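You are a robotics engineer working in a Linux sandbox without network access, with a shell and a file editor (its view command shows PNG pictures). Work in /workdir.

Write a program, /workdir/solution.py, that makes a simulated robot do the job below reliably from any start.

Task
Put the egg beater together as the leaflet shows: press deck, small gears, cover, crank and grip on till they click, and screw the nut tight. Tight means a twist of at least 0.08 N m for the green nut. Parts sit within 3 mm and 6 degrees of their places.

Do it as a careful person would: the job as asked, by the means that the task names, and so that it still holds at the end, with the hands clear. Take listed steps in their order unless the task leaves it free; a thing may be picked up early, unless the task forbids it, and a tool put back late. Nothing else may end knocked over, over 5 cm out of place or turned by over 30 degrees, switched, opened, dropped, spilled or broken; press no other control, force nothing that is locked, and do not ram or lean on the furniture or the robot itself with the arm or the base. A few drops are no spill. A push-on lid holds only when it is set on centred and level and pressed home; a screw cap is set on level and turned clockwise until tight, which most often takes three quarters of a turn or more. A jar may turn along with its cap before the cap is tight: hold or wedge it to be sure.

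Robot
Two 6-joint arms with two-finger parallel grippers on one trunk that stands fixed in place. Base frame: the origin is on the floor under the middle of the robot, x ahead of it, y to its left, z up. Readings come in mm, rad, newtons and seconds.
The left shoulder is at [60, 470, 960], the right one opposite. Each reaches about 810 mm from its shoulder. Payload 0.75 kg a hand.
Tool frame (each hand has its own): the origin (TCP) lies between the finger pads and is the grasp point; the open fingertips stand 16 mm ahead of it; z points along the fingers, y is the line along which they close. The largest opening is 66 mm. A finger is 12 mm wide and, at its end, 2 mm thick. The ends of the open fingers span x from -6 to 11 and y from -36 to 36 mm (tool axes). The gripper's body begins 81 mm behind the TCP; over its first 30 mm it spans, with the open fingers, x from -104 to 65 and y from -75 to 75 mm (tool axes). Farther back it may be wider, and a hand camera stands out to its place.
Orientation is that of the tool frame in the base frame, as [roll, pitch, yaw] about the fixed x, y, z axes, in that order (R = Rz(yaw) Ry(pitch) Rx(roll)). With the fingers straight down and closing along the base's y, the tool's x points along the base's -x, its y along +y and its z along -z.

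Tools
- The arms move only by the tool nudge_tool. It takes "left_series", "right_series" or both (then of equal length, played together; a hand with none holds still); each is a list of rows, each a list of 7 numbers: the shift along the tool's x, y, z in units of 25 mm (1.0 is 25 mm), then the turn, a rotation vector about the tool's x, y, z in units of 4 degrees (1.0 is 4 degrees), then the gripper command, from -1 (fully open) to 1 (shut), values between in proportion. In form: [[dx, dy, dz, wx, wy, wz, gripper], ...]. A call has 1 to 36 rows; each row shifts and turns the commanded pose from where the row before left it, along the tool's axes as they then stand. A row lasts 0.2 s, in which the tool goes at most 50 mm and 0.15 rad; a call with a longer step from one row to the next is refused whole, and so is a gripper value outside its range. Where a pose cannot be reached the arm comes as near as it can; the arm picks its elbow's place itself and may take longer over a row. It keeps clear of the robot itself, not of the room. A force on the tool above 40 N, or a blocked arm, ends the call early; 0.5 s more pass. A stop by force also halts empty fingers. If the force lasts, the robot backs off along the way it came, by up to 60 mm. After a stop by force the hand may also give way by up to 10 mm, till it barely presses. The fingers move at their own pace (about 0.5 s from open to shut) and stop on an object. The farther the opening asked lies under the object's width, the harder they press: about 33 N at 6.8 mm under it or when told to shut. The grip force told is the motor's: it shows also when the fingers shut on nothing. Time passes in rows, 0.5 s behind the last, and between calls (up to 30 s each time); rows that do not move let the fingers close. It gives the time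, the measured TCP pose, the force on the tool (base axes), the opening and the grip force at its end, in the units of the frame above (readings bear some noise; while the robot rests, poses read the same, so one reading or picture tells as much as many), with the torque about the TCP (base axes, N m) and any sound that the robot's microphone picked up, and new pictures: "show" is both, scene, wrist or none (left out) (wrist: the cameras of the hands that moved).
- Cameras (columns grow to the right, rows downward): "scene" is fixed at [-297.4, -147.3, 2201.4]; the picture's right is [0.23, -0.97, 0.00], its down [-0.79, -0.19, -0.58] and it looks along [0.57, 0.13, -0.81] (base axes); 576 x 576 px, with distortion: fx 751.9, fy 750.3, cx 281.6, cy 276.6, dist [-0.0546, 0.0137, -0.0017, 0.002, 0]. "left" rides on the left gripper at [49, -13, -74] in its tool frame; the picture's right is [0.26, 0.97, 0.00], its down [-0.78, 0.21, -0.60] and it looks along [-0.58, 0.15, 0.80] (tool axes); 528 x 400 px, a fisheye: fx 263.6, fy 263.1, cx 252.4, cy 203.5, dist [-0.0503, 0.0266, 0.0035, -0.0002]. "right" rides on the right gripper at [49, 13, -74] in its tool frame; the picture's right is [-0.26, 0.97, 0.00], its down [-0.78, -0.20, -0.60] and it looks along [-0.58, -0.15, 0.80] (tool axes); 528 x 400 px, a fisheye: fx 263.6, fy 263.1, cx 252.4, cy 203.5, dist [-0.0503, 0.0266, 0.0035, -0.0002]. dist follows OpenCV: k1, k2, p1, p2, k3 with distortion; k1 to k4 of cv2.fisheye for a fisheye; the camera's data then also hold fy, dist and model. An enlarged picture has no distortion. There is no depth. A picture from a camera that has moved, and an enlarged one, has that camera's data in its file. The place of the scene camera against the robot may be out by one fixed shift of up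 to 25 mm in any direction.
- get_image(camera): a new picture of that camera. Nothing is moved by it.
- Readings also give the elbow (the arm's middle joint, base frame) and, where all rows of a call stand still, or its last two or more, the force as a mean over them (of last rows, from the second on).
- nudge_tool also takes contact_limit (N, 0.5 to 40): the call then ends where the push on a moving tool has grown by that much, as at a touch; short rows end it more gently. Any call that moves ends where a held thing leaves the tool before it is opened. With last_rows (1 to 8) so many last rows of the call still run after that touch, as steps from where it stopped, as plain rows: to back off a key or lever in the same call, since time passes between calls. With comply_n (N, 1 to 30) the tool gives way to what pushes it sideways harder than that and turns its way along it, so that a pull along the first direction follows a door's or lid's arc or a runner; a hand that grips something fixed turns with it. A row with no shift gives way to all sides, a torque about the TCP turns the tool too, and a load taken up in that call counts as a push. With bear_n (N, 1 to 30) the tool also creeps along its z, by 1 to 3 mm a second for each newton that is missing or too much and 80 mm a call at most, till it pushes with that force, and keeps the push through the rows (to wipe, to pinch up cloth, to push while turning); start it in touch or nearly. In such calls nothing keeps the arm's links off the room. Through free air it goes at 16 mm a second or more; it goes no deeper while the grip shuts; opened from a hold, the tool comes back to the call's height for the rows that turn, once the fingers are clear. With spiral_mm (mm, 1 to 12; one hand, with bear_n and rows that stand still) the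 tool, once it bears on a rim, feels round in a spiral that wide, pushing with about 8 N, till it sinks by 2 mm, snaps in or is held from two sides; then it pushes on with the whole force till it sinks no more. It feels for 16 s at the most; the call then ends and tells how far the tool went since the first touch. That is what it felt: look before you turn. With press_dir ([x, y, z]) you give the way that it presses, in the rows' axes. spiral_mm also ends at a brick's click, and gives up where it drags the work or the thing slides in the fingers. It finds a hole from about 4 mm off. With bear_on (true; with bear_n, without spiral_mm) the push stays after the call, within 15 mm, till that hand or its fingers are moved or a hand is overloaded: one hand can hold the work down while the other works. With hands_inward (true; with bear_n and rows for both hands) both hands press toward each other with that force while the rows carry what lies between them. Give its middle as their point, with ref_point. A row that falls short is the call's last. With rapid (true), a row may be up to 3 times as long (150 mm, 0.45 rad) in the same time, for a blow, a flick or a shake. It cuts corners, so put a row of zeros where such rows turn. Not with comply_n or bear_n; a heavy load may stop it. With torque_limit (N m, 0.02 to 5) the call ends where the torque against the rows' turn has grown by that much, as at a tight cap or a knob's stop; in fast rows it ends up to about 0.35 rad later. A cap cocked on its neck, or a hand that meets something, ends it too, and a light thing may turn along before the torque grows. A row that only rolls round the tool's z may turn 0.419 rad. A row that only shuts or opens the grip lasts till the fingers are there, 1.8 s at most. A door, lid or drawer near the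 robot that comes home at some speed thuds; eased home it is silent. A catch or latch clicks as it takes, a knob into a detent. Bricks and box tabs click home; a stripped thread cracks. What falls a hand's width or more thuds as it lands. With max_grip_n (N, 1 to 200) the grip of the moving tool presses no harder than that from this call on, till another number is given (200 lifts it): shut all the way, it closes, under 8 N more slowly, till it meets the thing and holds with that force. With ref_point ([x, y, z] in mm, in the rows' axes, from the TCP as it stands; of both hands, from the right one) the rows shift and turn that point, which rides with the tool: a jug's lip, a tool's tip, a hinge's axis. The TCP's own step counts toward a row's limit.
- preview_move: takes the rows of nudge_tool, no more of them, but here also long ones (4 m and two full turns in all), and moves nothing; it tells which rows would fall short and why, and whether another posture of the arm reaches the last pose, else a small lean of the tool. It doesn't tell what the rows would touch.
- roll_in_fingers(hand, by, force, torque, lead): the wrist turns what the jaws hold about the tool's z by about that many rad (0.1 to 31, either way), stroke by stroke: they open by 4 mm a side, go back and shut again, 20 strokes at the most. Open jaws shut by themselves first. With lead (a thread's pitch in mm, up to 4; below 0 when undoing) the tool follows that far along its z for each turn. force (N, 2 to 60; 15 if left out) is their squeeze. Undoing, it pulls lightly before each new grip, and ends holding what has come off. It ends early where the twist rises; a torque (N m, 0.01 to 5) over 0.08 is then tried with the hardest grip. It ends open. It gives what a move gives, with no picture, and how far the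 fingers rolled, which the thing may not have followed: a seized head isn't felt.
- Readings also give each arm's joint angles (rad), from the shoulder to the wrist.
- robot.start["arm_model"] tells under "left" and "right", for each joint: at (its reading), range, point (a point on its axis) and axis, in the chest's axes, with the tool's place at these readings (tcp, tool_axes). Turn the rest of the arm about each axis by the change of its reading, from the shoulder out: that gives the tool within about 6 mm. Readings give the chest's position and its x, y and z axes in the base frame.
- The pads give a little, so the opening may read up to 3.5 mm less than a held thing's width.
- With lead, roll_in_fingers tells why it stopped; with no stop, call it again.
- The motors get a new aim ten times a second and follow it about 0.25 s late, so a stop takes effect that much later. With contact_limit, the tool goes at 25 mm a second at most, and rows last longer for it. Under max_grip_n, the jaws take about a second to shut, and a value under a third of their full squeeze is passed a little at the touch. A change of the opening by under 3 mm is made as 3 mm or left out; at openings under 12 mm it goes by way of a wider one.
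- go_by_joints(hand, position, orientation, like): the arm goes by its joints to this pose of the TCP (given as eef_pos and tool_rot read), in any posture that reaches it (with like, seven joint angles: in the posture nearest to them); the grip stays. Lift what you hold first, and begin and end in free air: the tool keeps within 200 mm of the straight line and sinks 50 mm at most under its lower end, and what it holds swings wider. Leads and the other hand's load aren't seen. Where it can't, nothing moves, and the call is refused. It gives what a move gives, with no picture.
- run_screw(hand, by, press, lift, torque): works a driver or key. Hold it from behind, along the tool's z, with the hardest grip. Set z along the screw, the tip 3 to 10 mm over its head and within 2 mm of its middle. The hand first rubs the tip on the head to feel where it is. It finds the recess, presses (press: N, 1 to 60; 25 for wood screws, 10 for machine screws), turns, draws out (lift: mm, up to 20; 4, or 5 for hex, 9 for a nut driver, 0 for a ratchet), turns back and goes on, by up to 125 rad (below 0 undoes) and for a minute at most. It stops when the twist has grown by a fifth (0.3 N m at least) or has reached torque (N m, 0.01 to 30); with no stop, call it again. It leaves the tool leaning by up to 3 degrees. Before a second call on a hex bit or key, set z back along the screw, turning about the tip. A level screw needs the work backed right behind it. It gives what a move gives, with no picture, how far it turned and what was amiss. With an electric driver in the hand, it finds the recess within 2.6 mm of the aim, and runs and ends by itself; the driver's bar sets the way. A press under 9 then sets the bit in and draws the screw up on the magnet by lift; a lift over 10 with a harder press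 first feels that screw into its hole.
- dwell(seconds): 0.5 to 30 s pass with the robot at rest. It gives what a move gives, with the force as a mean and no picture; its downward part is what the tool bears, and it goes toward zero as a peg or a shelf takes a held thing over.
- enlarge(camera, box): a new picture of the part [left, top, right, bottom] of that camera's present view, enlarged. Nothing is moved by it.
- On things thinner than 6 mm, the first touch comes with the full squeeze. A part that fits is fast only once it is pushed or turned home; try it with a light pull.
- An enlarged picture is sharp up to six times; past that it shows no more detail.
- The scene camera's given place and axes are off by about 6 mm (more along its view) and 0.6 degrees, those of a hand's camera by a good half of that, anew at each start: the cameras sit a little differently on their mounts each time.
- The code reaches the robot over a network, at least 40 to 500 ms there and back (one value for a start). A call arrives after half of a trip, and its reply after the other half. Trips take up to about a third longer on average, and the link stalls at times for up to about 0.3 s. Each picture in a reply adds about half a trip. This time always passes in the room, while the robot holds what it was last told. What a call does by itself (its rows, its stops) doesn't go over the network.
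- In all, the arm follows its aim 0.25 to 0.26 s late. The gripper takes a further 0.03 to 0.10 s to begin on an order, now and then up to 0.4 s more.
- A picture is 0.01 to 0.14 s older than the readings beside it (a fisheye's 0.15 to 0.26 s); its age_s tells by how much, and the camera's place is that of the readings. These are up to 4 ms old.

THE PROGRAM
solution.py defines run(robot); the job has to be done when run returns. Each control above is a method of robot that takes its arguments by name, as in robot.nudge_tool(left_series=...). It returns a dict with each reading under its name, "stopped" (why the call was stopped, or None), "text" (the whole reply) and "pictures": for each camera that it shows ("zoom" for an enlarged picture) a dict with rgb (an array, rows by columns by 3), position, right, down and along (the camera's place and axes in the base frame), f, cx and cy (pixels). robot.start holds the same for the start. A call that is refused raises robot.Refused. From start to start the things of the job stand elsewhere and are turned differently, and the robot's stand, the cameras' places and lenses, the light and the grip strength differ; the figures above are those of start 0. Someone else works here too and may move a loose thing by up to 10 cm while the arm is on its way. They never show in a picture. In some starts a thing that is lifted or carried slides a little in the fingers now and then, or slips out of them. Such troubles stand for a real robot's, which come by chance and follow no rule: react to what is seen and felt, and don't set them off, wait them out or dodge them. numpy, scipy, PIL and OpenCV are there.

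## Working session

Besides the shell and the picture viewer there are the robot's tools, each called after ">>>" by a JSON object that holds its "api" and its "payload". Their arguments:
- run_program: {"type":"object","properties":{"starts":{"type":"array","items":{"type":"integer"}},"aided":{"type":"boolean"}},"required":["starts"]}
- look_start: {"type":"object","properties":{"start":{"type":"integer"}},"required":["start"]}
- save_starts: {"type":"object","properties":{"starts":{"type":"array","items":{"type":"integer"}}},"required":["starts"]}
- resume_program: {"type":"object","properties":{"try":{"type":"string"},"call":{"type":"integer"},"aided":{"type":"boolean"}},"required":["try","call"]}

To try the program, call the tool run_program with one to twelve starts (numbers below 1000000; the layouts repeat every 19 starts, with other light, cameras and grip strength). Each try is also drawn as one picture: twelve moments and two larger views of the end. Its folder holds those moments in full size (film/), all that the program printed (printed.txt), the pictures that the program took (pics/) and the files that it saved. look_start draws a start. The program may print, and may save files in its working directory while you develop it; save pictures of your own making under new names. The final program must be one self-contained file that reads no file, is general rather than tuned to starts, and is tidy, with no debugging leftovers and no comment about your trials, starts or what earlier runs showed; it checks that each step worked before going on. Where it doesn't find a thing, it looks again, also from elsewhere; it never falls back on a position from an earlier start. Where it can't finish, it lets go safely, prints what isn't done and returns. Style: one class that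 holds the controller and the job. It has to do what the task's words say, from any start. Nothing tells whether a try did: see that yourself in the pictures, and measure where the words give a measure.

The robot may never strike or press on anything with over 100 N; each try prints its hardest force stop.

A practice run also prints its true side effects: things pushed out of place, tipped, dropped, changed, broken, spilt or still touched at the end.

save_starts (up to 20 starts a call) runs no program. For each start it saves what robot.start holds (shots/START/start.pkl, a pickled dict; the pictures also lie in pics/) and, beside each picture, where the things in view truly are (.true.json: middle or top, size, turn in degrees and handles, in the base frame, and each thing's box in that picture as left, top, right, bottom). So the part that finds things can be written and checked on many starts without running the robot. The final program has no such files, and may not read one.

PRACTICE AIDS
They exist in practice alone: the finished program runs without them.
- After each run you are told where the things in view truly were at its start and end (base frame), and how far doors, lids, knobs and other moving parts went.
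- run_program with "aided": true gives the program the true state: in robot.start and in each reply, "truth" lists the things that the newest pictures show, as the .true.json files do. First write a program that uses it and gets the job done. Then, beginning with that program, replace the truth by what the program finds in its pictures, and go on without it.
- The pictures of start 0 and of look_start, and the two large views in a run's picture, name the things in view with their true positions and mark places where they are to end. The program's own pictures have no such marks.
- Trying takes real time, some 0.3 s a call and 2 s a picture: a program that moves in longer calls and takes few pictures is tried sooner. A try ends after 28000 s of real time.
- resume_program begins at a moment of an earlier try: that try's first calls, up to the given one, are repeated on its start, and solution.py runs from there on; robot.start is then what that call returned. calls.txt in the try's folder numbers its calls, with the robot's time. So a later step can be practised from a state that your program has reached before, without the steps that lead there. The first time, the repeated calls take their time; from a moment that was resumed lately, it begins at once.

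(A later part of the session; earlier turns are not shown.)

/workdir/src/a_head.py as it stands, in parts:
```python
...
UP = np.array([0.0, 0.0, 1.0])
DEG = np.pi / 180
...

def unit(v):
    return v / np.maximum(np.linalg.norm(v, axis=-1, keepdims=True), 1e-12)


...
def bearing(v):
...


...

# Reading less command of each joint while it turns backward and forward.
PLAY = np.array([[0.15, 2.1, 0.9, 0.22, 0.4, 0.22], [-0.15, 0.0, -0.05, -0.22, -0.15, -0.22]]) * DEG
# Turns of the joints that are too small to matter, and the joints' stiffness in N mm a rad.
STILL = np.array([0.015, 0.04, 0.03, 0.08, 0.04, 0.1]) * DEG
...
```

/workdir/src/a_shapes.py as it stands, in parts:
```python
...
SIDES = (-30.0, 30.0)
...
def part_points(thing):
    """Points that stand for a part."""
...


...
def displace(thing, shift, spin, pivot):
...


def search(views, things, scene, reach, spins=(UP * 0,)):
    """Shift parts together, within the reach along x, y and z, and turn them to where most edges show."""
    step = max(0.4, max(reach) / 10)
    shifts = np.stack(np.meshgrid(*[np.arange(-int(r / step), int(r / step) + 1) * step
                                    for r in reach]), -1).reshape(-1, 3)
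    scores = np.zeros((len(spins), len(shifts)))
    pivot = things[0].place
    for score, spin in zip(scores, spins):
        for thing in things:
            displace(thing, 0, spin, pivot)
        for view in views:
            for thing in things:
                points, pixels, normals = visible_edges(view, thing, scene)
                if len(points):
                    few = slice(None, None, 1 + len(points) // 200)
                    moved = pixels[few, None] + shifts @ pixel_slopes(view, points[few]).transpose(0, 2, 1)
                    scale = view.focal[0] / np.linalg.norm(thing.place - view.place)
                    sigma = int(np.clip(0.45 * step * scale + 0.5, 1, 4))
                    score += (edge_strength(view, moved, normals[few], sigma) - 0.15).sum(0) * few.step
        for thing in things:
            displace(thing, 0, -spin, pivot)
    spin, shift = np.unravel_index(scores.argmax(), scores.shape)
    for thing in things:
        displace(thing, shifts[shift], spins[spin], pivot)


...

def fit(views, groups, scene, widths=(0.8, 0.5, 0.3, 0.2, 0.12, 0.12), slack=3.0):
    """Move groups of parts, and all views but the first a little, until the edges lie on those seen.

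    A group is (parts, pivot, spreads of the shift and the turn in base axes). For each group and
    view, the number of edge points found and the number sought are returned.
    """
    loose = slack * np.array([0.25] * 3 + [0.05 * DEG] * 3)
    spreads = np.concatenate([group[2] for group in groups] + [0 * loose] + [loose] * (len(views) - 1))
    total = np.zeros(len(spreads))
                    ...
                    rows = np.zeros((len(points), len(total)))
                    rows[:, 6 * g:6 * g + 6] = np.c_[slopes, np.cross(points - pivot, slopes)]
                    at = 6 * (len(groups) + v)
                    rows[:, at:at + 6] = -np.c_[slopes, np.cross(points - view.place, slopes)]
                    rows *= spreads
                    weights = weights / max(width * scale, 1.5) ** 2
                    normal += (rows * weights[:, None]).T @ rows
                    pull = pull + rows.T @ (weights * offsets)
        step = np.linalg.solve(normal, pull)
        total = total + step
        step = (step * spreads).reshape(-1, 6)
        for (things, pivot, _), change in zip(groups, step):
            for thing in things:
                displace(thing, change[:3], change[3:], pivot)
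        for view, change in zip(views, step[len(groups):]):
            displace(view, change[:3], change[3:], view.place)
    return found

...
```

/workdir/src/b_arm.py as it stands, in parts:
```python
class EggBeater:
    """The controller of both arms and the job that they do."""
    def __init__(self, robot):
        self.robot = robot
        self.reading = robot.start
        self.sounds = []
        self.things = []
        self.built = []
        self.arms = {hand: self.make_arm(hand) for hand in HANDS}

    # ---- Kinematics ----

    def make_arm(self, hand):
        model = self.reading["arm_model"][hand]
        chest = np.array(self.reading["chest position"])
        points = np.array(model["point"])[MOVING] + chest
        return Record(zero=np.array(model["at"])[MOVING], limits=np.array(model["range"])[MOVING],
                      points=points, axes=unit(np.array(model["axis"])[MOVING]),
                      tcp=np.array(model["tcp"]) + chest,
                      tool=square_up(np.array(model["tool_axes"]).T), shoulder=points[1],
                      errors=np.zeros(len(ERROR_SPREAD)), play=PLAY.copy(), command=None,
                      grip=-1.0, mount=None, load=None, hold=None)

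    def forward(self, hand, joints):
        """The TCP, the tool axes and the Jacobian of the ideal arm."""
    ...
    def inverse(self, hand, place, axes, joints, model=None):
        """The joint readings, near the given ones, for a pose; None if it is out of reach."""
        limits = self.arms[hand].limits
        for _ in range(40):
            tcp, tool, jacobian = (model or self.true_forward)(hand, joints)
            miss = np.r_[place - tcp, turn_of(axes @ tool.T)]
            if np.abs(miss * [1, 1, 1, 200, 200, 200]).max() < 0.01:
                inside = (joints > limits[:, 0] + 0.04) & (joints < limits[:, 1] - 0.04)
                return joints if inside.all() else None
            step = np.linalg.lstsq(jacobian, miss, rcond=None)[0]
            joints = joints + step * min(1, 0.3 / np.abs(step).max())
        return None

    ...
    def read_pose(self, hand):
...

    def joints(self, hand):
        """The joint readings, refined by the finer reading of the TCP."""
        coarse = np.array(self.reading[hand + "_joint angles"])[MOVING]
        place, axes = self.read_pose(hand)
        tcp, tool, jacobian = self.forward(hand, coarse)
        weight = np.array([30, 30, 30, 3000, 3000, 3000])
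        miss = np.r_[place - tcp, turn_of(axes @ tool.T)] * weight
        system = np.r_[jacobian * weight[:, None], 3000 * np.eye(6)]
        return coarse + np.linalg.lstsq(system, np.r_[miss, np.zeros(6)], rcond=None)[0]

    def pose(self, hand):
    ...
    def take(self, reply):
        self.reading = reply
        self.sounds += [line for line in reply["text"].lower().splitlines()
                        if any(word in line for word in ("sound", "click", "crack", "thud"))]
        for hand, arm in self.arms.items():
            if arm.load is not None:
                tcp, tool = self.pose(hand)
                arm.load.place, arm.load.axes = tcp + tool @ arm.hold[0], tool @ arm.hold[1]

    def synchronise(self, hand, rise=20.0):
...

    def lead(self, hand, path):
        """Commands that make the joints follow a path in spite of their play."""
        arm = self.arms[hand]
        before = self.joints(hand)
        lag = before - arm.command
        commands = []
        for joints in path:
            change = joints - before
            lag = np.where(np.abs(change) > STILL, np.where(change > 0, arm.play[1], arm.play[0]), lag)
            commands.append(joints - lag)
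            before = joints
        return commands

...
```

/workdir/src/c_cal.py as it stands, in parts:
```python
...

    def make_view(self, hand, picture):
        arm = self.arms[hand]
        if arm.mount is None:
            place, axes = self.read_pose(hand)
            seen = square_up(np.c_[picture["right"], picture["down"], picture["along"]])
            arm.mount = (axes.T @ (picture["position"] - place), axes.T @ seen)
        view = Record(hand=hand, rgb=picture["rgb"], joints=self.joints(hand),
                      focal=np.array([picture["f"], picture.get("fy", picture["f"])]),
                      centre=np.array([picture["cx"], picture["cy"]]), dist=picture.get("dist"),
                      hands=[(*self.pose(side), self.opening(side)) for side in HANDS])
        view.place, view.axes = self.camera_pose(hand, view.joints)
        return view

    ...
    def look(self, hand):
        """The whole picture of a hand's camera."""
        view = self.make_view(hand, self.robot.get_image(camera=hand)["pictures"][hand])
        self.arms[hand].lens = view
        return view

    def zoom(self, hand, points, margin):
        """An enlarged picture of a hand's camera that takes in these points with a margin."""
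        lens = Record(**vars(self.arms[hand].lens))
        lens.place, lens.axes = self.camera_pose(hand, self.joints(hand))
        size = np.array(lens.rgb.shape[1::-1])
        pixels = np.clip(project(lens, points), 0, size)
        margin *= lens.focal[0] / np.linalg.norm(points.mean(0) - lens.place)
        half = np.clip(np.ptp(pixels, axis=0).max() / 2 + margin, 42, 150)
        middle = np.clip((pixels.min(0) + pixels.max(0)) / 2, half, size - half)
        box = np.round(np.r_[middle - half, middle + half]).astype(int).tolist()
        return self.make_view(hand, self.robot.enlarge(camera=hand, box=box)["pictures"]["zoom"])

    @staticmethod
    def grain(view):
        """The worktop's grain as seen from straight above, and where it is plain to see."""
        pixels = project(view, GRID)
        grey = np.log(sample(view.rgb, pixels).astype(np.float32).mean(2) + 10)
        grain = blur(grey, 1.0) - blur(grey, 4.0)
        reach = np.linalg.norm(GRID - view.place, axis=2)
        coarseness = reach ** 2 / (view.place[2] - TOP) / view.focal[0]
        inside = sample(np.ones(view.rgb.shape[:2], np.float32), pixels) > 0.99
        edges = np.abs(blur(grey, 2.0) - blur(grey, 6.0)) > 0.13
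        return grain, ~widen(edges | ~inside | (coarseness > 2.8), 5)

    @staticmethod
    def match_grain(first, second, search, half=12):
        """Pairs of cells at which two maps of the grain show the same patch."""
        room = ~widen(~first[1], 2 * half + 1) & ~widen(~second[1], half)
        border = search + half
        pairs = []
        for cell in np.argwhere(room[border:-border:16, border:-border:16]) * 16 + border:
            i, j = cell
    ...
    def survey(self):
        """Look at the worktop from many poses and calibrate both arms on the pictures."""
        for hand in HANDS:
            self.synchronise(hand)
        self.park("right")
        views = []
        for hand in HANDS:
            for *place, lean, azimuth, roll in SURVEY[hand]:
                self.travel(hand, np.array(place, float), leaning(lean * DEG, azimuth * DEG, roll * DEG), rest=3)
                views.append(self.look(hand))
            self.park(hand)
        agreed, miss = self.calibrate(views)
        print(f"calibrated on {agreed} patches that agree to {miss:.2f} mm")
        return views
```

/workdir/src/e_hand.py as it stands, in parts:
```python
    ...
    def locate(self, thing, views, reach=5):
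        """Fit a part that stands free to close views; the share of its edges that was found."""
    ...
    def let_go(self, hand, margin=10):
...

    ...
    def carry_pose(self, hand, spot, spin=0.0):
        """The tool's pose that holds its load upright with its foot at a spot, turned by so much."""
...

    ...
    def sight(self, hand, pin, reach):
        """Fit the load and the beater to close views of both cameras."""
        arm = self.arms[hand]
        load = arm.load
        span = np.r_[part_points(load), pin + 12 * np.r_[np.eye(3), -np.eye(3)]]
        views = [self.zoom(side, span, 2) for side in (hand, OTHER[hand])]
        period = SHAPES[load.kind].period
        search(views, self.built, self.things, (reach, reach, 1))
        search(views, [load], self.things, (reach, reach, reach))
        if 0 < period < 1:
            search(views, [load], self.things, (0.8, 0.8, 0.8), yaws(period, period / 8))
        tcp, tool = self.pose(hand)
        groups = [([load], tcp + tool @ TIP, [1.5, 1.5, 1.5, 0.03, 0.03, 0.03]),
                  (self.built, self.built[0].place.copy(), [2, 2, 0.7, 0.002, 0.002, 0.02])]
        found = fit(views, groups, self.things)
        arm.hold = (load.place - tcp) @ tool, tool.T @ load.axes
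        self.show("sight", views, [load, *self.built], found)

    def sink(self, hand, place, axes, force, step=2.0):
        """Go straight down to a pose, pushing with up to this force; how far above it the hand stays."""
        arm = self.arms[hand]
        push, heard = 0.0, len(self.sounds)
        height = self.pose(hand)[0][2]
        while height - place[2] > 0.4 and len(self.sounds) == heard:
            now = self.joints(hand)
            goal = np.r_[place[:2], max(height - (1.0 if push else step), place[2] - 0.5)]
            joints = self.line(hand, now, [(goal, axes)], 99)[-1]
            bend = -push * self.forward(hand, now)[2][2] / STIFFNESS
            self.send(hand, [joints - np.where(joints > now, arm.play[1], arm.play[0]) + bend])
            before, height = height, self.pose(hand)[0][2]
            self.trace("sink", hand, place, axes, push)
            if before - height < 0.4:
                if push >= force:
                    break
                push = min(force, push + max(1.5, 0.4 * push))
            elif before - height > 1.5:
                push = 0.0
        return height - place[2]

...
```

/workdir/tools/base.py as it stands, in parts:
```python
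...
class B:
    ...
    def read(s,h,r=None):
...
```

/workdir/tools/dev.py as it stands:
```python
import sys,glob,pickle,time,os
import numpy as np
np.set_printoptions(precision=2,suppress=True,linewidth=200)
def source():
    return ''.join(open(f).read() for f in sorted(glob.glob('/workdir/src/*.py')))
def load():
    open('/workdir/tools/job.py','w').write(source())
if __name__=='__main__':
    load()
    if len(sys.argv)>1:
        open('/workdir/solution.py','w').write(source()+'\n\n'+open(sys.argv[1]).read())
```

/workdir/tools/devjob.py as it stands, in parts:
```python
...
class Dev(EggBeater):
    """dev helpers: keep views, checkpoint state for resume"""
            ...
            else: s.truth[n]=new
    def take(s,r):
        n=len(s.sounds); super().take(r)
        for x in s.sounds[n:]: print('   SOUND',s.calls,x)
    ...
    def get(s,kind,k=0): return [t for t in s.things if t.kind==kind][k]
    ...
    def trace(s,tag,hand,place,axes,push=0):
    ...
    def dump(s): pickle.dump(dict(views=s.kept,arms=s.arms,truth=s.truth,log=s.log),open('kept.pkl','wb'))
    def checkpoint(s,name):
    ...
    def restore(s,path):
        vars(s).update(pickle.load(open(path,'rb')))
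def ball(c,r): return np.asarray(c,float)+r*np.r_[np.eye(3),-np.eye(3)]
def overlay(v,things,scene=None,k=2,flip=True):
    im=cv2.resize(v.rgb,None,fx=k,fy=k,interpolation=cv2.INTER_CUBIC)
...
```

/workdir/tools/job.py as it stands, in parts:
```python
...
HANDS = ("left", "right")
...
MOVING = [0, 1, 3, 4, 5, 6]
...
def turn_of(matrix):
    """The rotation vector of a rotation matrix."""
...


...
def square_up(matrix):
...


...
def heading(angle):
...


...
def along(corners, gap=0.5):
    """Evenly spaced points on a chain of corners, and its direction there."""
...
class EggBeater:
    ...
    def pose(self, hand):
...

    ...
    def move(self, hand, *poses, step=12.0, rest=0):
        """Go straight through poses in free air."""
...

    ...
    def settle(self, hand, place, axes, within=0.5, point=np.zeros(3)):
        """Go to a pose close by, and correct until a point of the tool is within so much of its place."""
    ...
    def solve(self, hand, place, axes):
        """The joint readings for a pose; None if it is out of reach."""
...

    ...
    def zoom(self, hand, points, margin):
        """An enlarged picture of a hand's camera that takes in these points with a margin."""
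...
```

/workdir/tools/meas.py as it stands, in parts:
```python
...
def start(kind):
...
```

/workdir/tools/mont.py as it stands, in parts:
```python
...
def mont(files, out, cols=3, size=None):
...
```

```bash
cd /workdir; python3 - <<'E'
import re
def sub(f,a,b,n=1):
    s=open(f).read(); assert s.count(a)>=1,(f,a); open(f,'w').write(s.replace(a,b))
sub('src/a_head.py','''# Reading less command of each joint while it turns backward and forward.
PLAY = np.array([[0.15, 2.1, 0.9, 0.22, 0.4, 0.22], [-0.15, 0.0, -0.05, -0.22, -0.15, -0.22]]) * DEG''',
'''# Reading less command of each joint while it turns backward and forward, and how that grows with
# the level distance of the TCP from the joint.
PLAY = np.array([[0.18, 0.2, 0.9, 0.12, 0.2, 0.22], [-0.15, -0.2, -0.08, -0.18, -0.27, -0.2]]) * DEG
SAG = np.array([[0, 4.05, 0, 2.5, 1.8, 0], [0, 0.7, 0, 2.5, 1.8, 0]]) * DEG / 1000''')
sub('src/b_arm.py','''    def lead(self, hand, path):''','''    def lags(self, hand, joints):
        """How far each joint rests from its command after turning backward and forward."""
        return self.arms[hand].play - SAG * self.forward(hand, joints)[2][2]

    def lead(self, hand, path):''')
sub('src/b_arm.py','''            lag = np.where(np.abs(change) > STILL, np.where(change > 0, arm.play[1], arm.play[0]), lag)''',
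'''            lag = np.where(np.abs(change) > STILL, np.where(change < 0, *self.lags(hand, joints)), lag)''')
sub('src/e_hand.py','np.where(joints > now, arm.play[1], arm.play[0])','np.where(joints < now, *self.lags(hand, joints))')
sub('src/c_cal.py','''    def make_view(self, hand, picture):
        arm = self.arms[hand]
''','''    def make_view(self, hand, reply):
        self.take(reply)
        arm, (picture,) = self.arms[hand], reply["pictures"].values()
''')
sub('src/c_cal.py','''self.robot.get_image(camera=hand)["pictures"][hand])''','''self.robot.get_image(camera=hand))''')
sub('src/c_cal.py','''box=box)["pictures"]["zoom"])''','''box=box))''')
sub('tools/devjob.py','''        vars(s).update(pickle.load(open(path,'rb')))''','''        vars(s).update(pickle.load(open(path,'rb')))
        for a in s.arms.values():
            if a.play[0,1]>1.2*DEG: a.play=PLAY.copy()''')
sub('src/a_shapes.py','''    spin, shift = np.unravel_index(scores.argmax(), scores.shape)
    for thing in things:
        displace(thing, shifts[shift], spins[spin], pivot)
''','''    scores *= 1 - 0.06 * (shifts ** 2).sum(1) / max(reach) ** 2
    spin, shift = np.unravel_index(scores.argmax(), scores.shape)
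    for thing in things:
        displace(thing, shifts[shift], spins[spin], pivot)
    return shifts[shift]


def register(view, things, scene, reach):
    """Shift a view sideways and up or down to where it shows most edges of these parts."""
    shift = search([view], things, scene, reach)
    for thing in [view, *things]:
        thing.place = thing.place - shift
''')
E
python3 tools/dev.py; cat > /tmp/b.py <<'E'
import sys; sys.path.insert(0,'/workdir/tools')
from devjob import *
D0=pickle.load(open(sys.argv[1],'rb'))
rng=np.random.default_rng(0)
for trial in range(6):
    D=copy.deepcopy(D0); V=D['views']; load=D['shown'][0]; built=D['built']; T=D['things']
    if trial:
        displace(V[1],rng.normal(0,1.5,3),rng.normal(0,.2*DEG,3),V[1].place)
        d=rng.normal(0,1.5,3)*[1,1,.3]; w=rng.normal(0,1*DEG)*UP; pv=built[0].place.copy()
        for b in built: displace(b,d,w,pv)
        displace(load,rng.normal(0,.7,3),rng.normal(0,.5*DEG,3),load.place+80*UP)
    t0=time.time()
    search(V[:1],[load],T,(2,2,2)); search(V[:1],built,T,(5,5,0)); register(V[1],built,T,(5,5,5)); search(V,[load],T,(2.5,2.5,2.5))
    groups=[([load],load.place+80*UP,[1.5,1.5,1.5,.03,.03,.03]),(built,built[0].place.copy(),[2,2,1.5,.005,.005,.03])]
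    f=fit(V,groups,T,widths=(1.2,1,.8,.6,.5,.4,.3,.2,.15,.12,.12),slack=8)
    jar=built[0]; pins=[jar.place+x*jar.axes[:,0]+23*jar.axes[:,2] for x in SIDES]
    print(load.place-pins[0],load.axes[:2,2]/DEG,jar.place,round(bearing(jar.axes[:,0])/DEG,2),V[1].place-D0['views'][1].place,f.astype(int).tolist(),round(time.time()-t0,1))
mont([overlay(v,[load]+built,T,k=1.5) for v in V],'/tmp/o.jpg',2)
E
python3 /tmp/b.py runs/010_start0/s001_sight_whisk.pkl
```

```text
[-1.72  0.1  11.03] [ 0.23 -0.51] [551.77  29.16 898.82] 88.8 [ 0.75 -1.96 -2.71] [[[115, 151], [91, 162]], [[289, 391], [441, 827]]] 1.2
[-1.69  0.16 10.99] [ 0.29 -0.58] [551.86  29.11 898.81] 88.57 [ 0.67 -2.15 -2.71] [[[116, 151], [92, 163]], [[282, 391], [443, 830]]] 1.1
[-1.81 -0.16 11.13] [ 0.18 -0.46] [551.56  29.56 898.98] 89.16 [ 1.52 -2.03 -2.82] [[[116, 151], [87, 158]], [[288, 384], [439, 827]]] 1.2
[-1.72  0.11 11.05] [ 0.41 -0.64] [551.71  29.18 898.77] 88.92 [ 0.77 -1.84 -2.81] [[[117, 151], [86, 163]], [[304, 391], [437, 827]]] 1.0
[-1.8  -0.   11.15] [ 0.28 -0.52] [551.57  29.35 898.88] 89.06 [ 1.05 -1.73 -2.49] [[[116, 151], [89, 162]], [[300, 388], [433, 827]]] 1.2
[-1.99 -0.61 11.47] [ 0.53 -0.7 ] [550.98  30.86 900.05] 88.39 [-1.09 -0.13 -1.91] [[[120, 151], [84, 158]], [[240, 382], [437, 820]]] 1.1
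```

View /tmp/o.jpg

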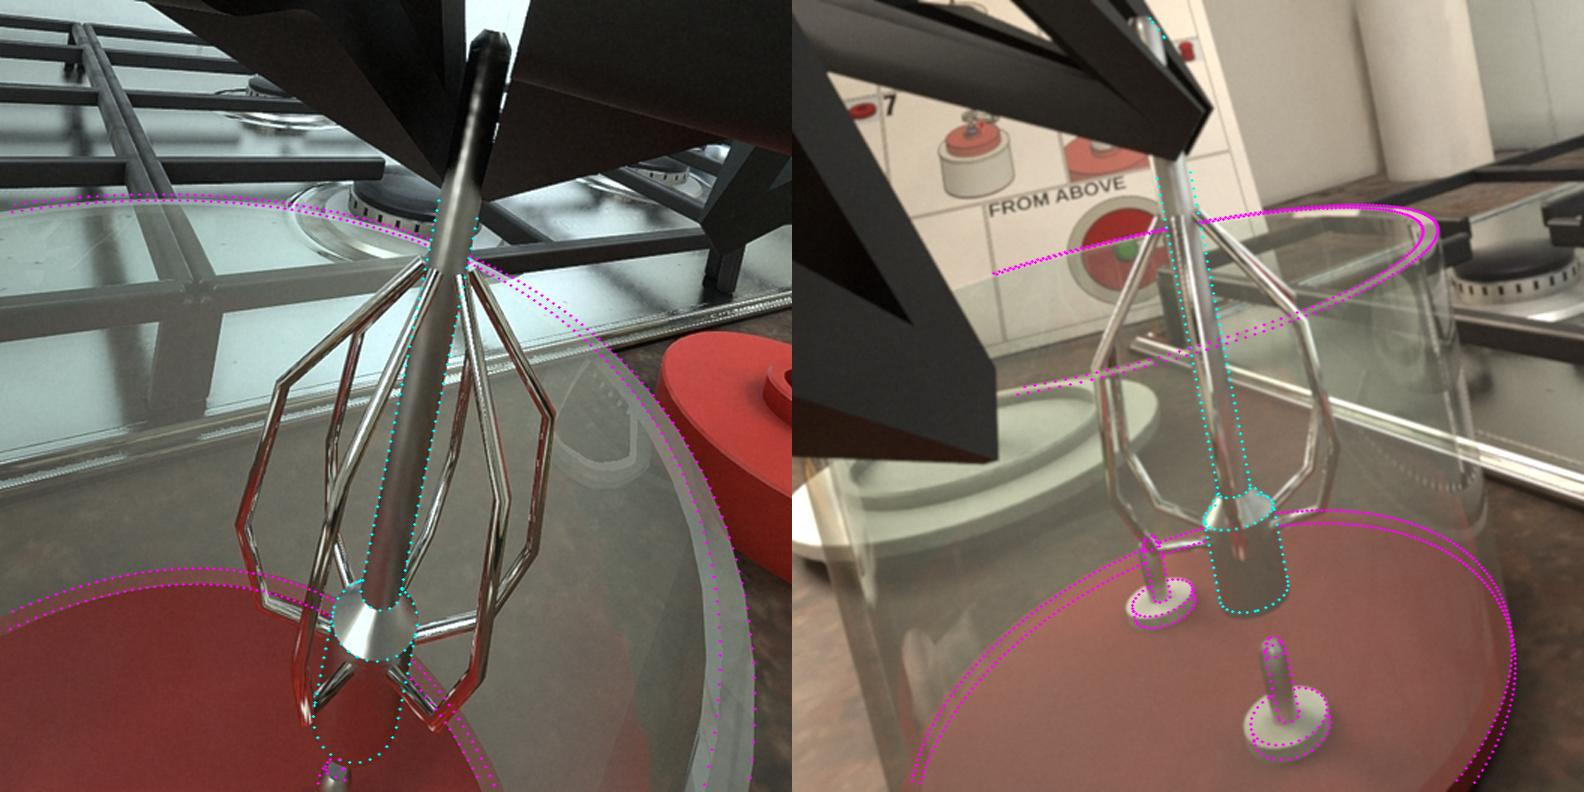

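```bash
cd /workdir; python3 - <<'E'
def sub(f,a,b,n=1):
    s=open(f).read(); assert s.count(a)>=1,(f,a); open(f,'w').write(s.replace(a,b))
sub('src/e_hand.py','''        search(views, self.built, self.things, (reach, reach, 1))
        search(views, [load], self.things, (reach, reach, reach))
''','''        search(views[:1], [load], self.things, (reach / 2,) * 3)
        search(views[:1], self.built, self.things, (reach, reach, 0))
        register(views[1], self.built, self.things, (5, 5, 5))
        search(views, [load], self.things, (reach / 2,) * 3)
''')
sub('src/e_hand.py','[2, 2, 0.7, 0.002, 0.002, 0.02])]\n        found = fit(views, groups, self.things)','[2, 2, 1.5, 0.005, 0.005, 0.03])]\n        found = fit(views, groups, self.things)')
sub('src/a_shapes.py','''def fit(views, groups, scene, widths=(0.8, 0.5, 0.3, 0.2, 0.12, 0.12), slack=3.0):''','''def fit(views, groups, scene, widths=np.geomspace(1.2, 0.11, 13), slack=8.0):''')
sub('src/a_shapes.py','''        step = np.linalg.solve(normal, pull)
        total''','''        step = np.linalg.solve(normal, pull) * (1.4 if width > 0.2 else 1)
        total''')
E
cat > tools/sub.py <<'E'
def sub(f,a,b):
    f=f if '/' in f else '/workdir/src/'+f
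    s=open(f).read(); assert s.count(a)==1,(f,s.count(a),a); open(f,'w').write(s.replace(a,b))
E
python3 tools/dev.py; sed -i 's/,widths=(1.2,1,.8,.6,.5,.4,.3,.2,.15,.12,.12),slack=8//' /tmp/b.py; python3 /tmp/b.py runs/010_start0/s001_sight_whisk.pkl
cat > solution.py <<'E'
import sys; sys.path.insert(0,'/workdir/tools')
from devjob import *
def run(robot):
    j=Dev(robot); j.restore('/workdir/runs/010_start0/cp_a.pkl')
    try:
        h='left'; w=j.get('whisk',0); jar=j.get('jar'); a=j.arms[h]
        pin=lambda z: jar.place+jar.axes@[-30,0,z]
        j.sight(h,pin(23),4)
        j.settle(h,*j.carry_pose(h,pin(28)),0.5,a.hold[0]); j.trace('settled',h,*j.carry_pose(h,pin(28)))
        j.sight(h,pin(23),2); j.trace('seen',h,*j.carry_pose(h,pin(28)))
        j.settle(h,*j.carry_pose(h,pin(27)),0.5,a.hold[0]); j.trace('settled',h,*j.carry_pose(h,pin(27)))
        print(j.sink(h,*j.carry_pose(h,pin(7.3)),4))
        j.sight(h,pin(23),2); j.trace('seen',h,*j.carry_pose(h,pin(7.3)))
        j.let_go(h)
        tcp,tool=j.pose(h)
        j.move(h,(tcp-20*heading(bearing(tool[:,2]))+10*UP,tool),(tcp-30*heading(bearing(tool[:,2]))+40*UP,tool))
        j.locate(w,[j.zoom(s,part_points(w),5) for s in HANDS],2)
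        j.checkpoint('b')
    except Exception: traceback.print_exc(file=sys.stdout)
    finally: j.dump()
E
```

```text
[-1.71  0.1  11.13] [ 0.19 -0.46] [551.66  29.2  898.81] 88.85 [ 0.72 -1.83 -2.56] [[[115, 151], [87, 159]], [[305, 391], [441, 826]]] 1.3
[-1.7   0.11 11.12] [ 0.16 -0.46] [551.67  29.19 898.8 ] 88.84 [ 0.74 -1.93 -2.62] [[[115, 151], [89, 160]], [[305, 392], [444, 826]]] 1.0
[-1.74  0.07 11.1 ] [ 0.2  -0.48] [551.66  29.21 898.81] 89.0 [ 1.2  -2.06 -2.63] [[[116, 151], [92, 162]], [[302, 391], [441, 827]]] 1.3
[-1.75  0.14 11.06] [ 0.43 -0.67] [551.71  29.17 898.77] 88.91 [ 0.83 -2.   -2.78] [[[114, 151], [87, 163]], [[306, 391], [440, 826]]] 1.2
[-1.75  0.09 11.15] [ 0.3  -0.54] [551.58  29.24 898.84] 88.93 [ 0.82 -1.7  -2.32] [[[117, 151], [92, 163]], [[301, 389], [439, 827]]] 1.2
[-1.67  0.19 11.2 ] [ 0.4  -0.65] [551.68  29.23 898.82] 88.52 [-0.41 -1.45 -2.72] [[[114, 151], [87, 162]], [[295, 388], [444, 824]]] 1.1
```

>>> {"api": "resume_program", "payload": {"try": "010_start0", "call": 52, "aided": true}}

```text
start 0: the program ran to its end; ended at 86 s after 1 calls; force stops 0; side effects: eb whisk0 is still touched; picture: runs/011_start0/film.png
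truly, at the start (base frame, mm): beating jar middle [547.0, 24.0, 946.0], turned 88.0 degrees; beater whisk middle [410.0, 231.0, 968.0], turned -108.0 degrees; beater whisk middle [387.0, 159.0, 968.0], turned -108.0 degrees; drive gear middle [561.0, -337.0, 923.0], turned -117.0 degrees; gear deck middle [546.0, 201.0, 936.0], turned -73.0 degrees; small gear middle [403.0, -264.0, 909.0], turned 11.0 degrees; small gear middle [468.0, -128.0, 909.0], turned -37.0 degrees; gear cover middle [568.0, -190.0, 916.0], turned -111.0 degrees; crank arm middle [406.0, 19.0, 913.0], turned -123.0 degrees; crank grip middle [499.0, -287.0, 910.0], turned -55.0 degrees; green nut middle [393.0, -164.0, 908.0], turned -50.0 degrees; whisk rack middle [398.0, 195.0, 914.0], turned -108.0 degrees; oven mode dial middle [319.0, -30.0, 796.0], turned to 0.0 degrees (shut 0.0, open 270.0); leaflet middle [592.0, 474.0, 1033.0], turned -22.0 degrees; oven temperature dial middle [319.0, -370.0, 796.0], turned to 0.0 degrees (shut 0.0, open 260.0)
truly, at the end (base frame, mm): beating jar middle [547.0, 24.0, 946.0], turned 88.0 degrees; beater whisk middle [545.0, -7.0, 989.0], turned -118.0 degrees; beater whisk middle [387.0, 159.0, 968.0], turned -107.0 degrees; drive gear middle [561.0, -337.0, 923.0], turned -117.0 degrees; gear deck middle [546.0, 201.0, 936.0], turned -73.0 degrees; small gear middle [403.0, -264.0, 909.0], turned 11.0 degrees; small gear middle [468.0, -128.0, 909.0], turned -37.0 degrees; gear cover middle [568.0, -190.0, 916.0], turned -111.0 degrees; crank arm middle [406.0, 19.0, 913.0], turned -123.0 degrees; crank grip middle [499.0, -287.0, 910.0], turned -55.0 degrees; green nut middle [393.0, -164.0, 908.0], turned -50.0 degrees; front middle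 burner cap middle [775.0, -150.0, 924.0], turned -90.0 degrees; whisk rack middle [398.0, 196.0, 914.0], turned -107.0 degrees; front middle burner crown middle [775.0, -150.0, 915.0], turned -90.0 degrees; front left burner cap middle [775.0, 140.0, 924.0], turned -90.0 degrees; front left burner crown middle [775.0, 140.0, 915.0], turned -90.0 degrees
truly, parts that move: oven mode dial turns from 0 (shut) to 270 (open) degrees: 0 at the start, 0 to 0 on the way, 0 at the end; oven temperature dial turns from 0 (shut) to 260 (open) degrees: 0 at the start, 0 to 0 on the way, 0 at the end
Traceback (most recent call last):
  File "solution.py", line 8, in run
    j.sight(h,pin(23),4)
    ~~~~~~~^^^^^^^^^^^^^
  File "/workdir/tools/job.py", line 1024, in sight
    views = [self.zoom(side, span, 2) for side in (hand, OTHER[hand])]
             ~~~~~~~~~^^^^^^^^^^^^^^^
  File "/workdir/tools/job.py", line 840, in zoom
    return self.make_view(hand, self.robot.enlarge(camera=hand, box=box))
           ~~~~~~~~~~~~~~^^^^^^^^^^^^^^^^^^^^^^^^^^^^^^^^^^^^^^^^^^^^^^^^
  File "/workdir/tools/job.py", line 805, in make_view
    self.take(reply)
    ~~~~~~~~~^^^^^^^
  File "/workdir/tools/devjob.py", line 28, in take
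    n=len(s.sounds); super().take(r)
                     ~~~~~~~~~~~~^^^
  File "/workdir/tools/job.py", line 583, in take
    tcp, tool = self.pose(hand)
                ~~~~~~~~~^^^^^^
  File "/workdir/tools/job.py", line 566, in pose
    return self.true_forward(hand, self.joints(hand))[:2]
                                   ~~~~~~~~~~~^^^^^^
  File "/workdir/tools/job.py", line 557, in joints
    coarse = np.array(self.reading[hand + "_joint angles"])[MOVING]
                      ~~~~~~~~~~~~^^^^^^^^^^^^^^^^^^^^^^^^
KeyError: 'left_joint angles'
```

```bash
cd /workdir; python3 - <<'E'
import sys; sys.path.insert(0,'tools'); from sub import sub
sub('b_arm.py','''        self.arms = {hand: self.make_arm(hand) for hand in HANDS}
''','''        self.arms = {hand: self.make_arm(hand) for hand in HANDS}
        self.take(robot.start)
''')
sub('b_arm.py','''        points = np.array(model["point"])[MOVING] + chest
''','''        points = np.array(model["point"])[MOVING] + chest
        place, axes = self.read_pose(hand)
        eye, view = self.picture_pose(self.reading["pictures"][hand])
''')
sub('b_arm.py','''grip=-1.0, mount=None, load=None, hold=None)''','''joints=None, grip=-1.0, mount=((eye - place) @ axes, axes.T @ view), load=None, hold=None)''')
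sub('b_arm.py','''    def joints(self, hand):
        """The joint readings, refined by the finer reading of the TCP."""
        coarse = np.array(self.reading[hand + "_joint angles"])[MOVING]
        place, axes = self.read_pose(hand)
        tcp, tool, jacobian = self.forward(hand, coarse)
        weight = np.array([30, 30, 30, 3000, 3000, 3000])
        miss = np.r_[place - tcp, turn_of(axes @ tool.T)] * weight
        system = np.r_[jacobian * weight[:, None], 3000 * np.eye(6)]
        return coarse + np.linalg.lstsq(system, np.r_[miss, np.zeros(6)], rcond=None)[0]
''','''    @staticmethod
    def picture_pose(picture):
        return np.array(picture["position"]), square_up(np.c_[picture["right"], picture["down"], picture["along"]])

    def note_pose(self, hand, coarse, place, axes, trust):
        """Refine rough joint angles by a reading of the TCP, and take the load along."""
        arm = self.arms[hand]
        tcp, tool, jacobian = self.forward(hand, coarse)
        weight = np.array([30, 30, 30, 3000, 3000, 3000])
        miss = np.r_[place - tcp, turn_of(axes @ tool.T)] * weight
        system = np.r_[jacobian * weight[:, None], trust * np.eye(6)]
        arm.joints = coarse + np.linalg.lstsq(system, np.r_[miss, np.zeros(6)], rcond=None)[0]
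        if arm.load is not None:
            tcp, tool = self.pose(hand)
            arm.load.place, arm.load.axes = tcp + tool @ arm.hold[0], tool @ arm.hold[1]

    def joints(self, hand):
        return self.arms[hand].joints
''')
sub('b_arm.py','''        for hand, arm in self.arms.items():
            if arm.load is not None:
                tcp, tool = self.pose(hand)
                arm.load.place, arm.load.axes = tcp + tool @ arm.hold[0], tool @ arm.hold[1]
''','''        for hand in HANDS:
            self.note_pose(hand, np.array(reply[hand + "_joint angles"])[MOVING], *self.read_pose(hand), 3000)
''')
sub('c_cal.py','''        self.take(reply)
        arm, (picture,) = self.arms[hand], reply["pictures"].values()
        if arm.mount is None:
            place, axes = self.read_pose(hand)
            seen = square_up(np.c_[picture["right"], picture["down"], picture["along"]])
            arm.mount = (axes.T @ (picture["position"] - place), axes.T @ seen)
''','''        arm, (picture,) = self.arms[hand], reply["pictures"].values()
        eye, axes = self.picture_pose(picture)
        axes = axes @ arm.mount[1].T
        self.note_pose(hand, arm.joints, eye - axes @ arm.mount[0], axes, 500)
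''')
sub('/workdir/tools/devjob.py','''        for a in s.arms.values():
            if a.play[0,1]>1.2*DEG: a.play=PLAY.copy()''','''        for h,a in s.arms.items():
            if a.play[0,1]>1.2*DEG: a.play=PLAY.copy()
            if not hasattr(a,'joints'):
                n=int(path.split('_start')[1].split('/')[0]); st=pickle.load(open(f'/workdir/shots/{n}/start.pkl','rb')); r=s.reading; s.reading=st; m=s.make_arm(h).mount; s.reading=r
                print('mount change',m[0]-a.mount[0],turn_of(m[1]@a.mount[1].T)/DEG)
                a.errors[12:15]+=a.mount[0]-m[0]; a.errors[15:18]+=turn_of(a.mount[1]@m[1].T); a.mount=m
                s.note_pose(h,np.array(r[h+'_joint angles'])[MOVING],*s.read_pose(h),3000)''')
sub('/workdir/tools/devjob.py','''    def take(s,r):
        n=len(s.sounds)''','''    def make_view(s,hand,reply):
        p=s.pose(hand); v=super().make_view(hand,reply); d=s.pose(hand)[0]-p[0]
        if np.linalg.norm(d)>.4: print('   crept',hand,d)
        return v
    def take(s,r):
        n=len(s.sounds)''')
E
python3 tools/dev.py
```

```text
(no output)
```

>>> {"api": "resume_program", "payload": {"try": "010_start0", "call": 52, "aided": true}}

```text
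start 0: the program crashed; ended at 85 s after 0 calls; force stops 0; side effects: eb whisk0 is still touched; picture: runs/012_start0/film.png
truly, at the start (base frame, mm): beating jar middle [547.0, 24.0, 946.0], turned 88.0 degrees; beater whisk middle [410.0, 231.0, 968.0], turned -108.0 degrees; beater whisk middle [387.0, 159.0, 968.0], turned -108.0 degrees; drive gear middle [561.0, -337.0, 923.0], turned -117.0 degrees; gear deck middle [546.0, 201.0, 936.0], turned -73.0 degrees; small gear middle [403.0, -264.0, 909.0], turned 11.0 degrees; small gear middle [468.0, -128.0, 909.0], turned -37.0 degrees; gear cover middle [568.0, -190.0, 916.0], turned -111.0 degrees; crank arm middle [406.0, 19.0, 913.0], turned -123.0 degrees; crank grip middle [499.0, -287.0, 910.0], turned -55.0 degrees; green nut middle [393.0, -164.0, 908.0], turned -50.0 degrees; whisk rack middle [398.0, 195.0, 914.0], turned -108.0 degrees; oven mode dial middle [319.0, -30.0, 796.0], turned to 0.0 degrees (shut 0.0, open 270.0); leaflet middle [592.0, 474.0, 1033.0], turned -22.0 degrees; oven temperature dial middle [319.0, -370.0, 796.0], turned to 0.0 degrees (shut 0.0, open 260.0)
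truly, at the end (base frame, mm): beating jar middle [547.0, 24.0, 946.0], turned 88.0 degrees; beater whisk middle [545.0, -7.0, 989.0], turned -118.0 degrees; beater whisk middle [387.0, 159.0, 968.0], turned -107.0 degrees; drive gear middle [561.0, -337.0, 923.0], turned -117.0 degrees; gear deck middle [546.0, 201.0, 936.0], turned -73.0 degrees; small gear middle [403.0, -264.0, 909.0], turned 11.0 degrees; small gear middle [468.0, -128.0, 909.0], turned -37.0 degrees; gear cover middle [568.0, -190.0, 916.0], turned -111.0 degrees; crank arm middle [406.0, 19.0, 913.0], turned -123.0 degrees; crank grip middle [499.0, -287.0, 910.0], turned -55.0 degrees; green nut middle [393.0, -164.0, 908.0], turned -50.0 degrees; front middle burner cap middle [775.0, -150.0, 924.0], turned -90.0 degrees; whisk rack middle [398.0, 196.0, 914.0], turned -107.0 degrees; front middle burner crown middle [775.0, -150.0, 915.0], turned -90.0 degrees; front left burner cap middle [775.0, 140.0, 924.0], turned -90.0 degrees; front left burner crown middle [775.0, 140.0, 915.0], turned -90.0 degrees
truly, parts that move: oven mode dial turns from 0 (shut) to 270 (open) degrees: 0 at the start, 0 to 0 on the way, 0 at the end; oven temperature dial turns from 0 (shut) to 260 (open) degrees: 0 at the start, 0 to 0 on the way, 0 at the end
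Traceback (most recent call last):
  File "solution.py", line 4, in run
    j=Dev(robot); j.restore('/workdir/runs/010_start0/cp_a.pkl')
  File "/workdir/tools/devjob.py", line 18, in __init__
    if 'arm_model' in robot.start: super().__init__(W())
                                   ~~~~~~~~~~~~~~~~^^^^^
  File "/workdir/tools/job.py", line 480, in __init__
    self.arms = {hand: self.make_arm(hand) for hand in HANDS}
                       ~~~~~~~~~~~~~^^^^^^
  File "/workdir/tools/job.py", line 490, in make_arm
    eye, view = self.picture_pose(self.reading["pictures"][hand])
                                  ~~~~~~~~~~~~~~~~~~~~~~~~^^^^^^
KeyError: 'right'
```

>>> {"api": "resume_program", "payload": {"try": "010_start0", "call": 52, "aided": true}}

```text
start 0: the program ran to its end; ended at 119 s after 33 calls; force stops 0; side effects: none; picture: runs/013_start0/film.png
truly, at the start (base frame, mm): beating jar middle [547.0, 24.0, 946.0], turned 88.0 degrees; beater whisk middle [410.0, 231.0, 968.0], turned -108.0 degrees; beater whisk middle [387.0, 159.0, 968.0], turned -108.0 degrees; drive gear middle [561.0, -337.0, 923.0], turned -117.0 degrees; gear deck middle [546.0, 201.0, 936.0], turned -73.0 degrees; small gear middle [403.0, -264.0, 909.0], turned 11.0 degrees; small gear middle [468.0, -128.0, 909.0], turned -37.0 degrees; gear cover middle [568.0, -190.0, 916.0], turned -111.0 degrees; crank arm middle [406.0, 19.0, 913.0], turned -123.0 degrees; crank grip middle [499.0, -287.0, 910.0], turned -55.0 degrees; green nut middle [393.0, -164.0, 908.0], turned -50.0 degrees; whisk rack middle [398.0, 195.0, 914.0], turned -108.0 degrees; oven mode dial middle [319.0, -30.0, 796.0], turned to 0.0 degrees (shut 0.0, open 270.0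); leaflet middle [592.0, 474.0, 1033.0], turned -22.0 degrees; oven temperature dial middle [319.0, -370.0, 796.0], turned to 0.0 degrees (shut 0.0, open 260.0)
truly, at the end (base frame, mm): beating jar middle [547.0, 24.0, 946.0], turned 88.0 degrees; beater whisk middle [546.0, -6.0, 963.0], turned -118.0 degrees; beater whisk middle [387.0, 159.0, 968.0], turned -107.0 degrees; drive gear middle [561.0, -337.0, 923.0], turned -117.0 degrees; gear deck middle [546.0, 201.0, 936.0], turned -73.0 degrees; small gear middle [403.0, -264.0, 909.0], turned 11.0 degrees; small gear middle [468.0, -128.0, 909.0], turned -37.0 degrees; gear cover middle [568.0, -190.0, 916.0], turned -111.0 degrees; crank arm middle [406.0, 19.0, 913.0], turned -123.0 degrees; crank grip middle [499.0, -287.0, 910.0], turned -55.0 degrees; green nut middle [393.0, -164.0, 908.0], turned -50.0 degrees; whisk rack middle [398.0, 196.0, 914.0], turned -107.0 degrees; front middle burner cap middle [775.0, -150.0, 924.0], turned -90.0 degrees; front middle burner crown middle [775.0, -150.0, 915.0], turned -90.0 degrees; oven mode dial middle [319.0, -30.0, 796.0], turned to 0.0 degrees (shut 0.0, open 270.0); front left burner cap middle [775.0, 140.0, 924.0], turned -90.0 degrees
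truly, parts that move: oven mode dial turns from 0 (shut) to 270 (open) degrees: 0 at the start, 0 to 0 on the way, 0 at the end; oven temperature dial turns from 0 (shut) to 260 (open) degrees: 0 at the start, 0 to 0 on the way, 0 at the end
change [-0.09 -0.31  0.13] [-0.   -0.04  0.01]
   crept left [-1.74 -0.11  1.82]
   crept right [-0.4  -0.65 -0.65]
  [54] s002_sight_whisk [547.63  -1.18 934.48] tilt [ 0.15 -0.43] yaw -118.5 found [[[113, 151], [95, 162]], [[221, 296], [430, 814]]]
    settled [57] off [ 0.05 -0.62  0.07] rot [-0.15  0.05  0.  ] push 0.0 F [ 0.3  0.7 -4.9] w 4.8
   crept left [-1.22 -0.16  1.46]
   crept right [-0.94 -1.03 -0.69]
  [59] s003_sight_whisk [548.59  -2.41 929.25] tilt [0.04 0.3 ] yaw -118.6 found [[[122, 151], [101, 162]], [[307, 399], [432, 828]]]
    seen [59] off [-1.13 -0.64  1.23] rot [-0.3   0.04  0.  ] push 0.0 F [ 0.3  0.7 -4.9] w 4.8
    settled [66] off [ 0.07  0.5  -1.58] rot [0.18 0.05 0.  ] push 0.0 F [-6.8  6.9 -2. ] w 4.8
    sink [67] off [-0.19 -0.51 17.81] rot [-0.07  0.01  0.  ] push 0.0 F [ 9.3 -7.1  1.7] w 4.8
    sink [68] off [-0.05  1.35 16.64] rot [ 0.29 -0.17 -0.06] push 1.5 F [ 5.8 -5.1 -0.3] w 4.8
    sink [69] off [-0.7   1.05 13.01] rot [0.17 0.41 0.22] push 1.5 F [-3.7  3.5  1. ] w 4.8
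    sink [70] off [-0.53 -0.15 13.76] rot [ 0.03  0.21 -0.09] push 0.0 F [ 5.7 -5.   0.6] w 4.8
    sink [71] off [-0.54  0.69 12.51] rot [ 0.11  0.06 -0.06] push 1.5 F [ 9.7 -7.2  2. ] w 4.8
    sink [72] off [-0.82  1.45  7.84] rot [ 0.22  0.24 -0.15] push 1.5 F [ 2.8 -1.7  2.6] w 4.8
    sink [73] off [-0.84  1.36  5.84] rot [ 0.24  0.3  -0.17] push 0.0 F [-0.9  0.3  0.6] w 4.8
    sink [74] off [-0.42  0.92  4.94] rot [ 0.16  0.17 -0.22] push 0.0 F [-0.2 -0.1  2.2] w 4.8
    sink [75] off [-0.34  0.92  4.45] rot [ 0.17  0.18 -0.22] push 0.0 F [ 0.2 -0.9  2. ] w 4.8
    sink [76] off [0.36 0.94 2.71] rot [-0.01  0.16  0.25] push 0.0 F [ 0.5 -1.   2.5] w 4.8
    sink [77] off [0.3  0.29 2.34] rot [ 0.03  0.   -0.28] push 0.0 F [ 0.9 -0.3  2.3] w 4.8
    sink [78] off [-0.02  1.24  1.17] rot [0.22 0.13 0.23] push 1.5 F [ 8.5 -7.1  1.2] w 4.8
    sink [79] off [-0.39  1.38  0.12] rot [0.24 0.22 0.1 ] push 1.5 F [-0.6  0.9  4.7] w 4.8
0.14651401819742205
   crept left [-1.21 -0.33  1.1 ]
   crept right [-0.64 -1.   -0.5 ]
  [81] s004_sight_whisk [549.31  -1.23 908.09] tilt [-0.44  0.22] yaw -118.5 found [[[118, 153], [103, 159]], [[202, 318], [383, 740]]]
    seen [81] off [-1.01  0.56  0.69] rot [-0.22 -0.44  0.  ] push 0.0 F [-0.6  0.9  4.7] w 4.8
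   crept left [-1.19 -0.16  1.22]
   crept right [-0.84 -0.83 -0.54]
  [85] s005_locate_whisk [549.45  -1.32 908.27] tilt [-0.31  0.14] yaw -118.4 found [[[148, 185], [136, 205]]]
CHECKPOINT b call 85
```

```bash
cd /workdir; ls runs/008_start0/pics | head -8; cat runs/008_start0/pics/$(ls runs/008_start0/pics | grep json | sed -n 5p); cat > /tmp/a.py <<'E'
import sys,json; sys.path.insert(0,'/workdir/tools')
from devjob import *
j=Dev.__new__(Dev); j.restore('/workdir/runs/008_start0/cp_cal.pkl')
K=pickle.load(open('/workdir/runs/008_start0/kept.pkl','rb'))
F=sorted(glob.glob('/workdir/runs/008_start0/pics/*.json')); F=[f for f in F if 'true' not in f][-13:]
for f,v in zip(F,K['views']):
    p=json.load(open(f)); e,R=j.picture_pose(p); t,T,_=j.forward(v.hand,v.joints); m=j.arms[v.hand].mount
    print(os.path.basename(f),v.hand,'tool',(e-t)@T-m[0],'base',e-t-T@m[0],turn_of(T.T@R@m[1].T)/DEG)
E
python3 /tmp/a.py
```

```text
000_left.json
000_left.png
000_right.json
000_right.png
000_scene.json
000_scene.png
006_left.json
006_left.png
{"position": [266.8, 242.0, 1168.9], "right": [0.2046, 0.9436, -0.2603], "down": [0.6692, 0.0593, 0.7407], "along": [0.7143, -0.3257, -0.6194], "f": 263.6, "cx": 252.4, "cy": 203.5, "fy": 263.1, "dist": [-0.0503, 0.0266, 0.0035, -0.0002], "model": "fisheye", "age_s": 0.254}mount change [-0.47  0.32 -0.31] [ 0.08  0.02 -0.02]
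mount change [-0.09 -0.31  0.13] [-0.   -0.04  0.01]
006_left.json left tool [ 0.51 -0.26  0.37] base [-0.58 -0.16 -0.33] [-0.04 -0.05  0.  ]
009_left.json left tool [ 0.27 -0.78 -0.6 ] base [-0.69 -0.4   0.64] [ 0.01 -0.04 -0.03]
011_left.json left tool [ 0.25 -0.71  0.06] base [-0.47 -0.58 -0.08] [ 0.01 -0.07  0.04]
014_left.json left tool [ 0.09 -1.11 -1.  ] base [-1.33 -0.04  0.69] [-0.03 -0.08  0.03]
016_left.json left tool [ 0.15 -0.99 -0.6 ] base [-1.08 -0.42  0.17] [-0.   -0.04 -0.04]
019_left.json left tool [ 0.11 -1.75 -0.19] base [-1.57 -0.72  0.35] [-0.04 -0.03 -0.01]
023_right.json right tool [ 0.13  0.26 -0.11] base [-0.12  0.26  0.12] [-0.04  0.01 -0.  ]
025_right.json right tool [-0.16  0.29 -0.16] base [0.17 0.19 0.27] [-0.01 -0.   -0.03]
028_right.json right tool [-0.11  0.21 -0.27] base [0.11 0.21 0.27] [-0.06  0.01  0.05]
030_right.json right tool [ 0.28 -0.08  0.08] base [-0.22 -0.12 -0.16] [-0.05 -0.01  0.  ]
033_right.json right tool [ 1.35 -0.01 -0.52] base [-0.87 -1.04 -0.5 ] [-0.04  0.04 -0.04]
035_right.json right tool [ 0.61  0.03 -0.48] base [-0.61 -0.48  0.02] [-0.05  0.04 -0.02]
038_right.json right tool [ 1.11  0.13 -0.5 ] base [-0.68 -1.    0.18] [-0.01  0.05 -0.  ]
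```

```bash
cd /workdir; python3 - <<'E'
import sys; sys.path.insert(0,'tools'); from sub import sub
s=open('src/b_arm.py').read()
a=s.index('    def note_pose('); b=s.index('    def joints(')
s=s[:a]+'''    def note_pose(self, hand, joints, miss, trust):
        """Correct joint angles by what the TCP is read to be off from them, and take the load along."""
        arm = self.arms[hand]
        weight = np.array([30, 30, 30, 3000, 3000, 3000])
        system = np.r_[self.forward(hand, joints)[2] * weight[:, None], trust * np.eye(6)]
        arm.joints = joints + np.linalg.lstsq(system, np.r_[miss * weight, np.zeros(6)], rcond=None)[0]
        if arm.load is not None:
            tcp, tool = self.pose(hand)
            arm.load.place, arm.load.axes = tcp + tool @ arm.hold[0], tool @ arm.hold[1]

'''+s[b:]
open('src/b_arm.py','w').write(s)
sub('b_arm.py','''        for hand in HANDS:
            self.note_pose(hand, np.array(reply[hand + "_joint angles"])[MOVING], *self.read_pose(hand), 3000)
''','''        for hand, arm in self.arms.items():
            joints, arm.read = np.array(reply[hand + "_joint angles"])[MOVING], self.read_pose(hand)
            self.note_pose(hand, joints, apart(arm.read, self.forward(hand, joints)), 3000)
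''')
sub('b_arm.py','joints=None, grip=-1.0, mount=((eye - place) @ axes, axes.T @ view), load=None, hold=None)','joints=None, read=None, grip=-1.0, load=None, hold=None,\n                      mount=((eye - place) @ axes, axes.T @ view))')
sub('c_cal.py','''        self.note_pose(hand, arm.joints, eye - axes @ arm.mount[0], axes, 500)
''','''        before, arm.read = arm.read, (eye - axes @ arm.mount[0], axes)
        self.note_pose(hand, arm.joints, apart(arm.read, before), 1500)
''')
sub('a_head.py','''def unit(v):''','''def apart(pose, other):
    """The shift and the turn that lead from the other pose to this one."""
    return np.r_[pose[0] - other[0], turn_of(pose[1] @ other[1].T)]


def unit(v):''')
sub('b_arm.py','''            tcp, tool, jacobian = (model or self.true_forward)(hand, joints)
            miss = np.r_[place - tcp, turn_of(axes @ tool.T)]
''','''            *pose, jacobian = (model or self.true_forward)(hand, joints)
            miss = apart((place, axes), pose)
''')
sub('/workdir/tools/devjob.py','''                print('mount change',m[0]-a.mount[0],turn_of(m[1]@a.mount[1].T)/DEG)
''','')
sub('/workdir/tools/devjob.py','''                s.note_pose(h,np.array(r[h+'_joint angles'])[MOVING],*s.read_pose(h),3000)''','''        if not hasattr(a,'read'): EggBeater.take(s,s.reading)''')
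E
python3 tools/dev.py; python3 /tmp/a.py | head -3
```

```text
006_left.json left tool [ 0.51 -0.26  0.37] base [-0.58 -0.16 -0.33] [-0.04 -0.05  0.  ]
009_left.json left tool [ 0.27 -0.78 -0.6 ] base [-0.69 -0.4   0.64] [ 0.01 -0.04 -0.03]
011_left.json left tool [ 0.25 -0.71  0.06] base [-0.47 -0.58 -0.08] [ 0.01 -0.07  0.04]
```

View /workdir/runs/013_start0/s005_locate_whisk.jpg

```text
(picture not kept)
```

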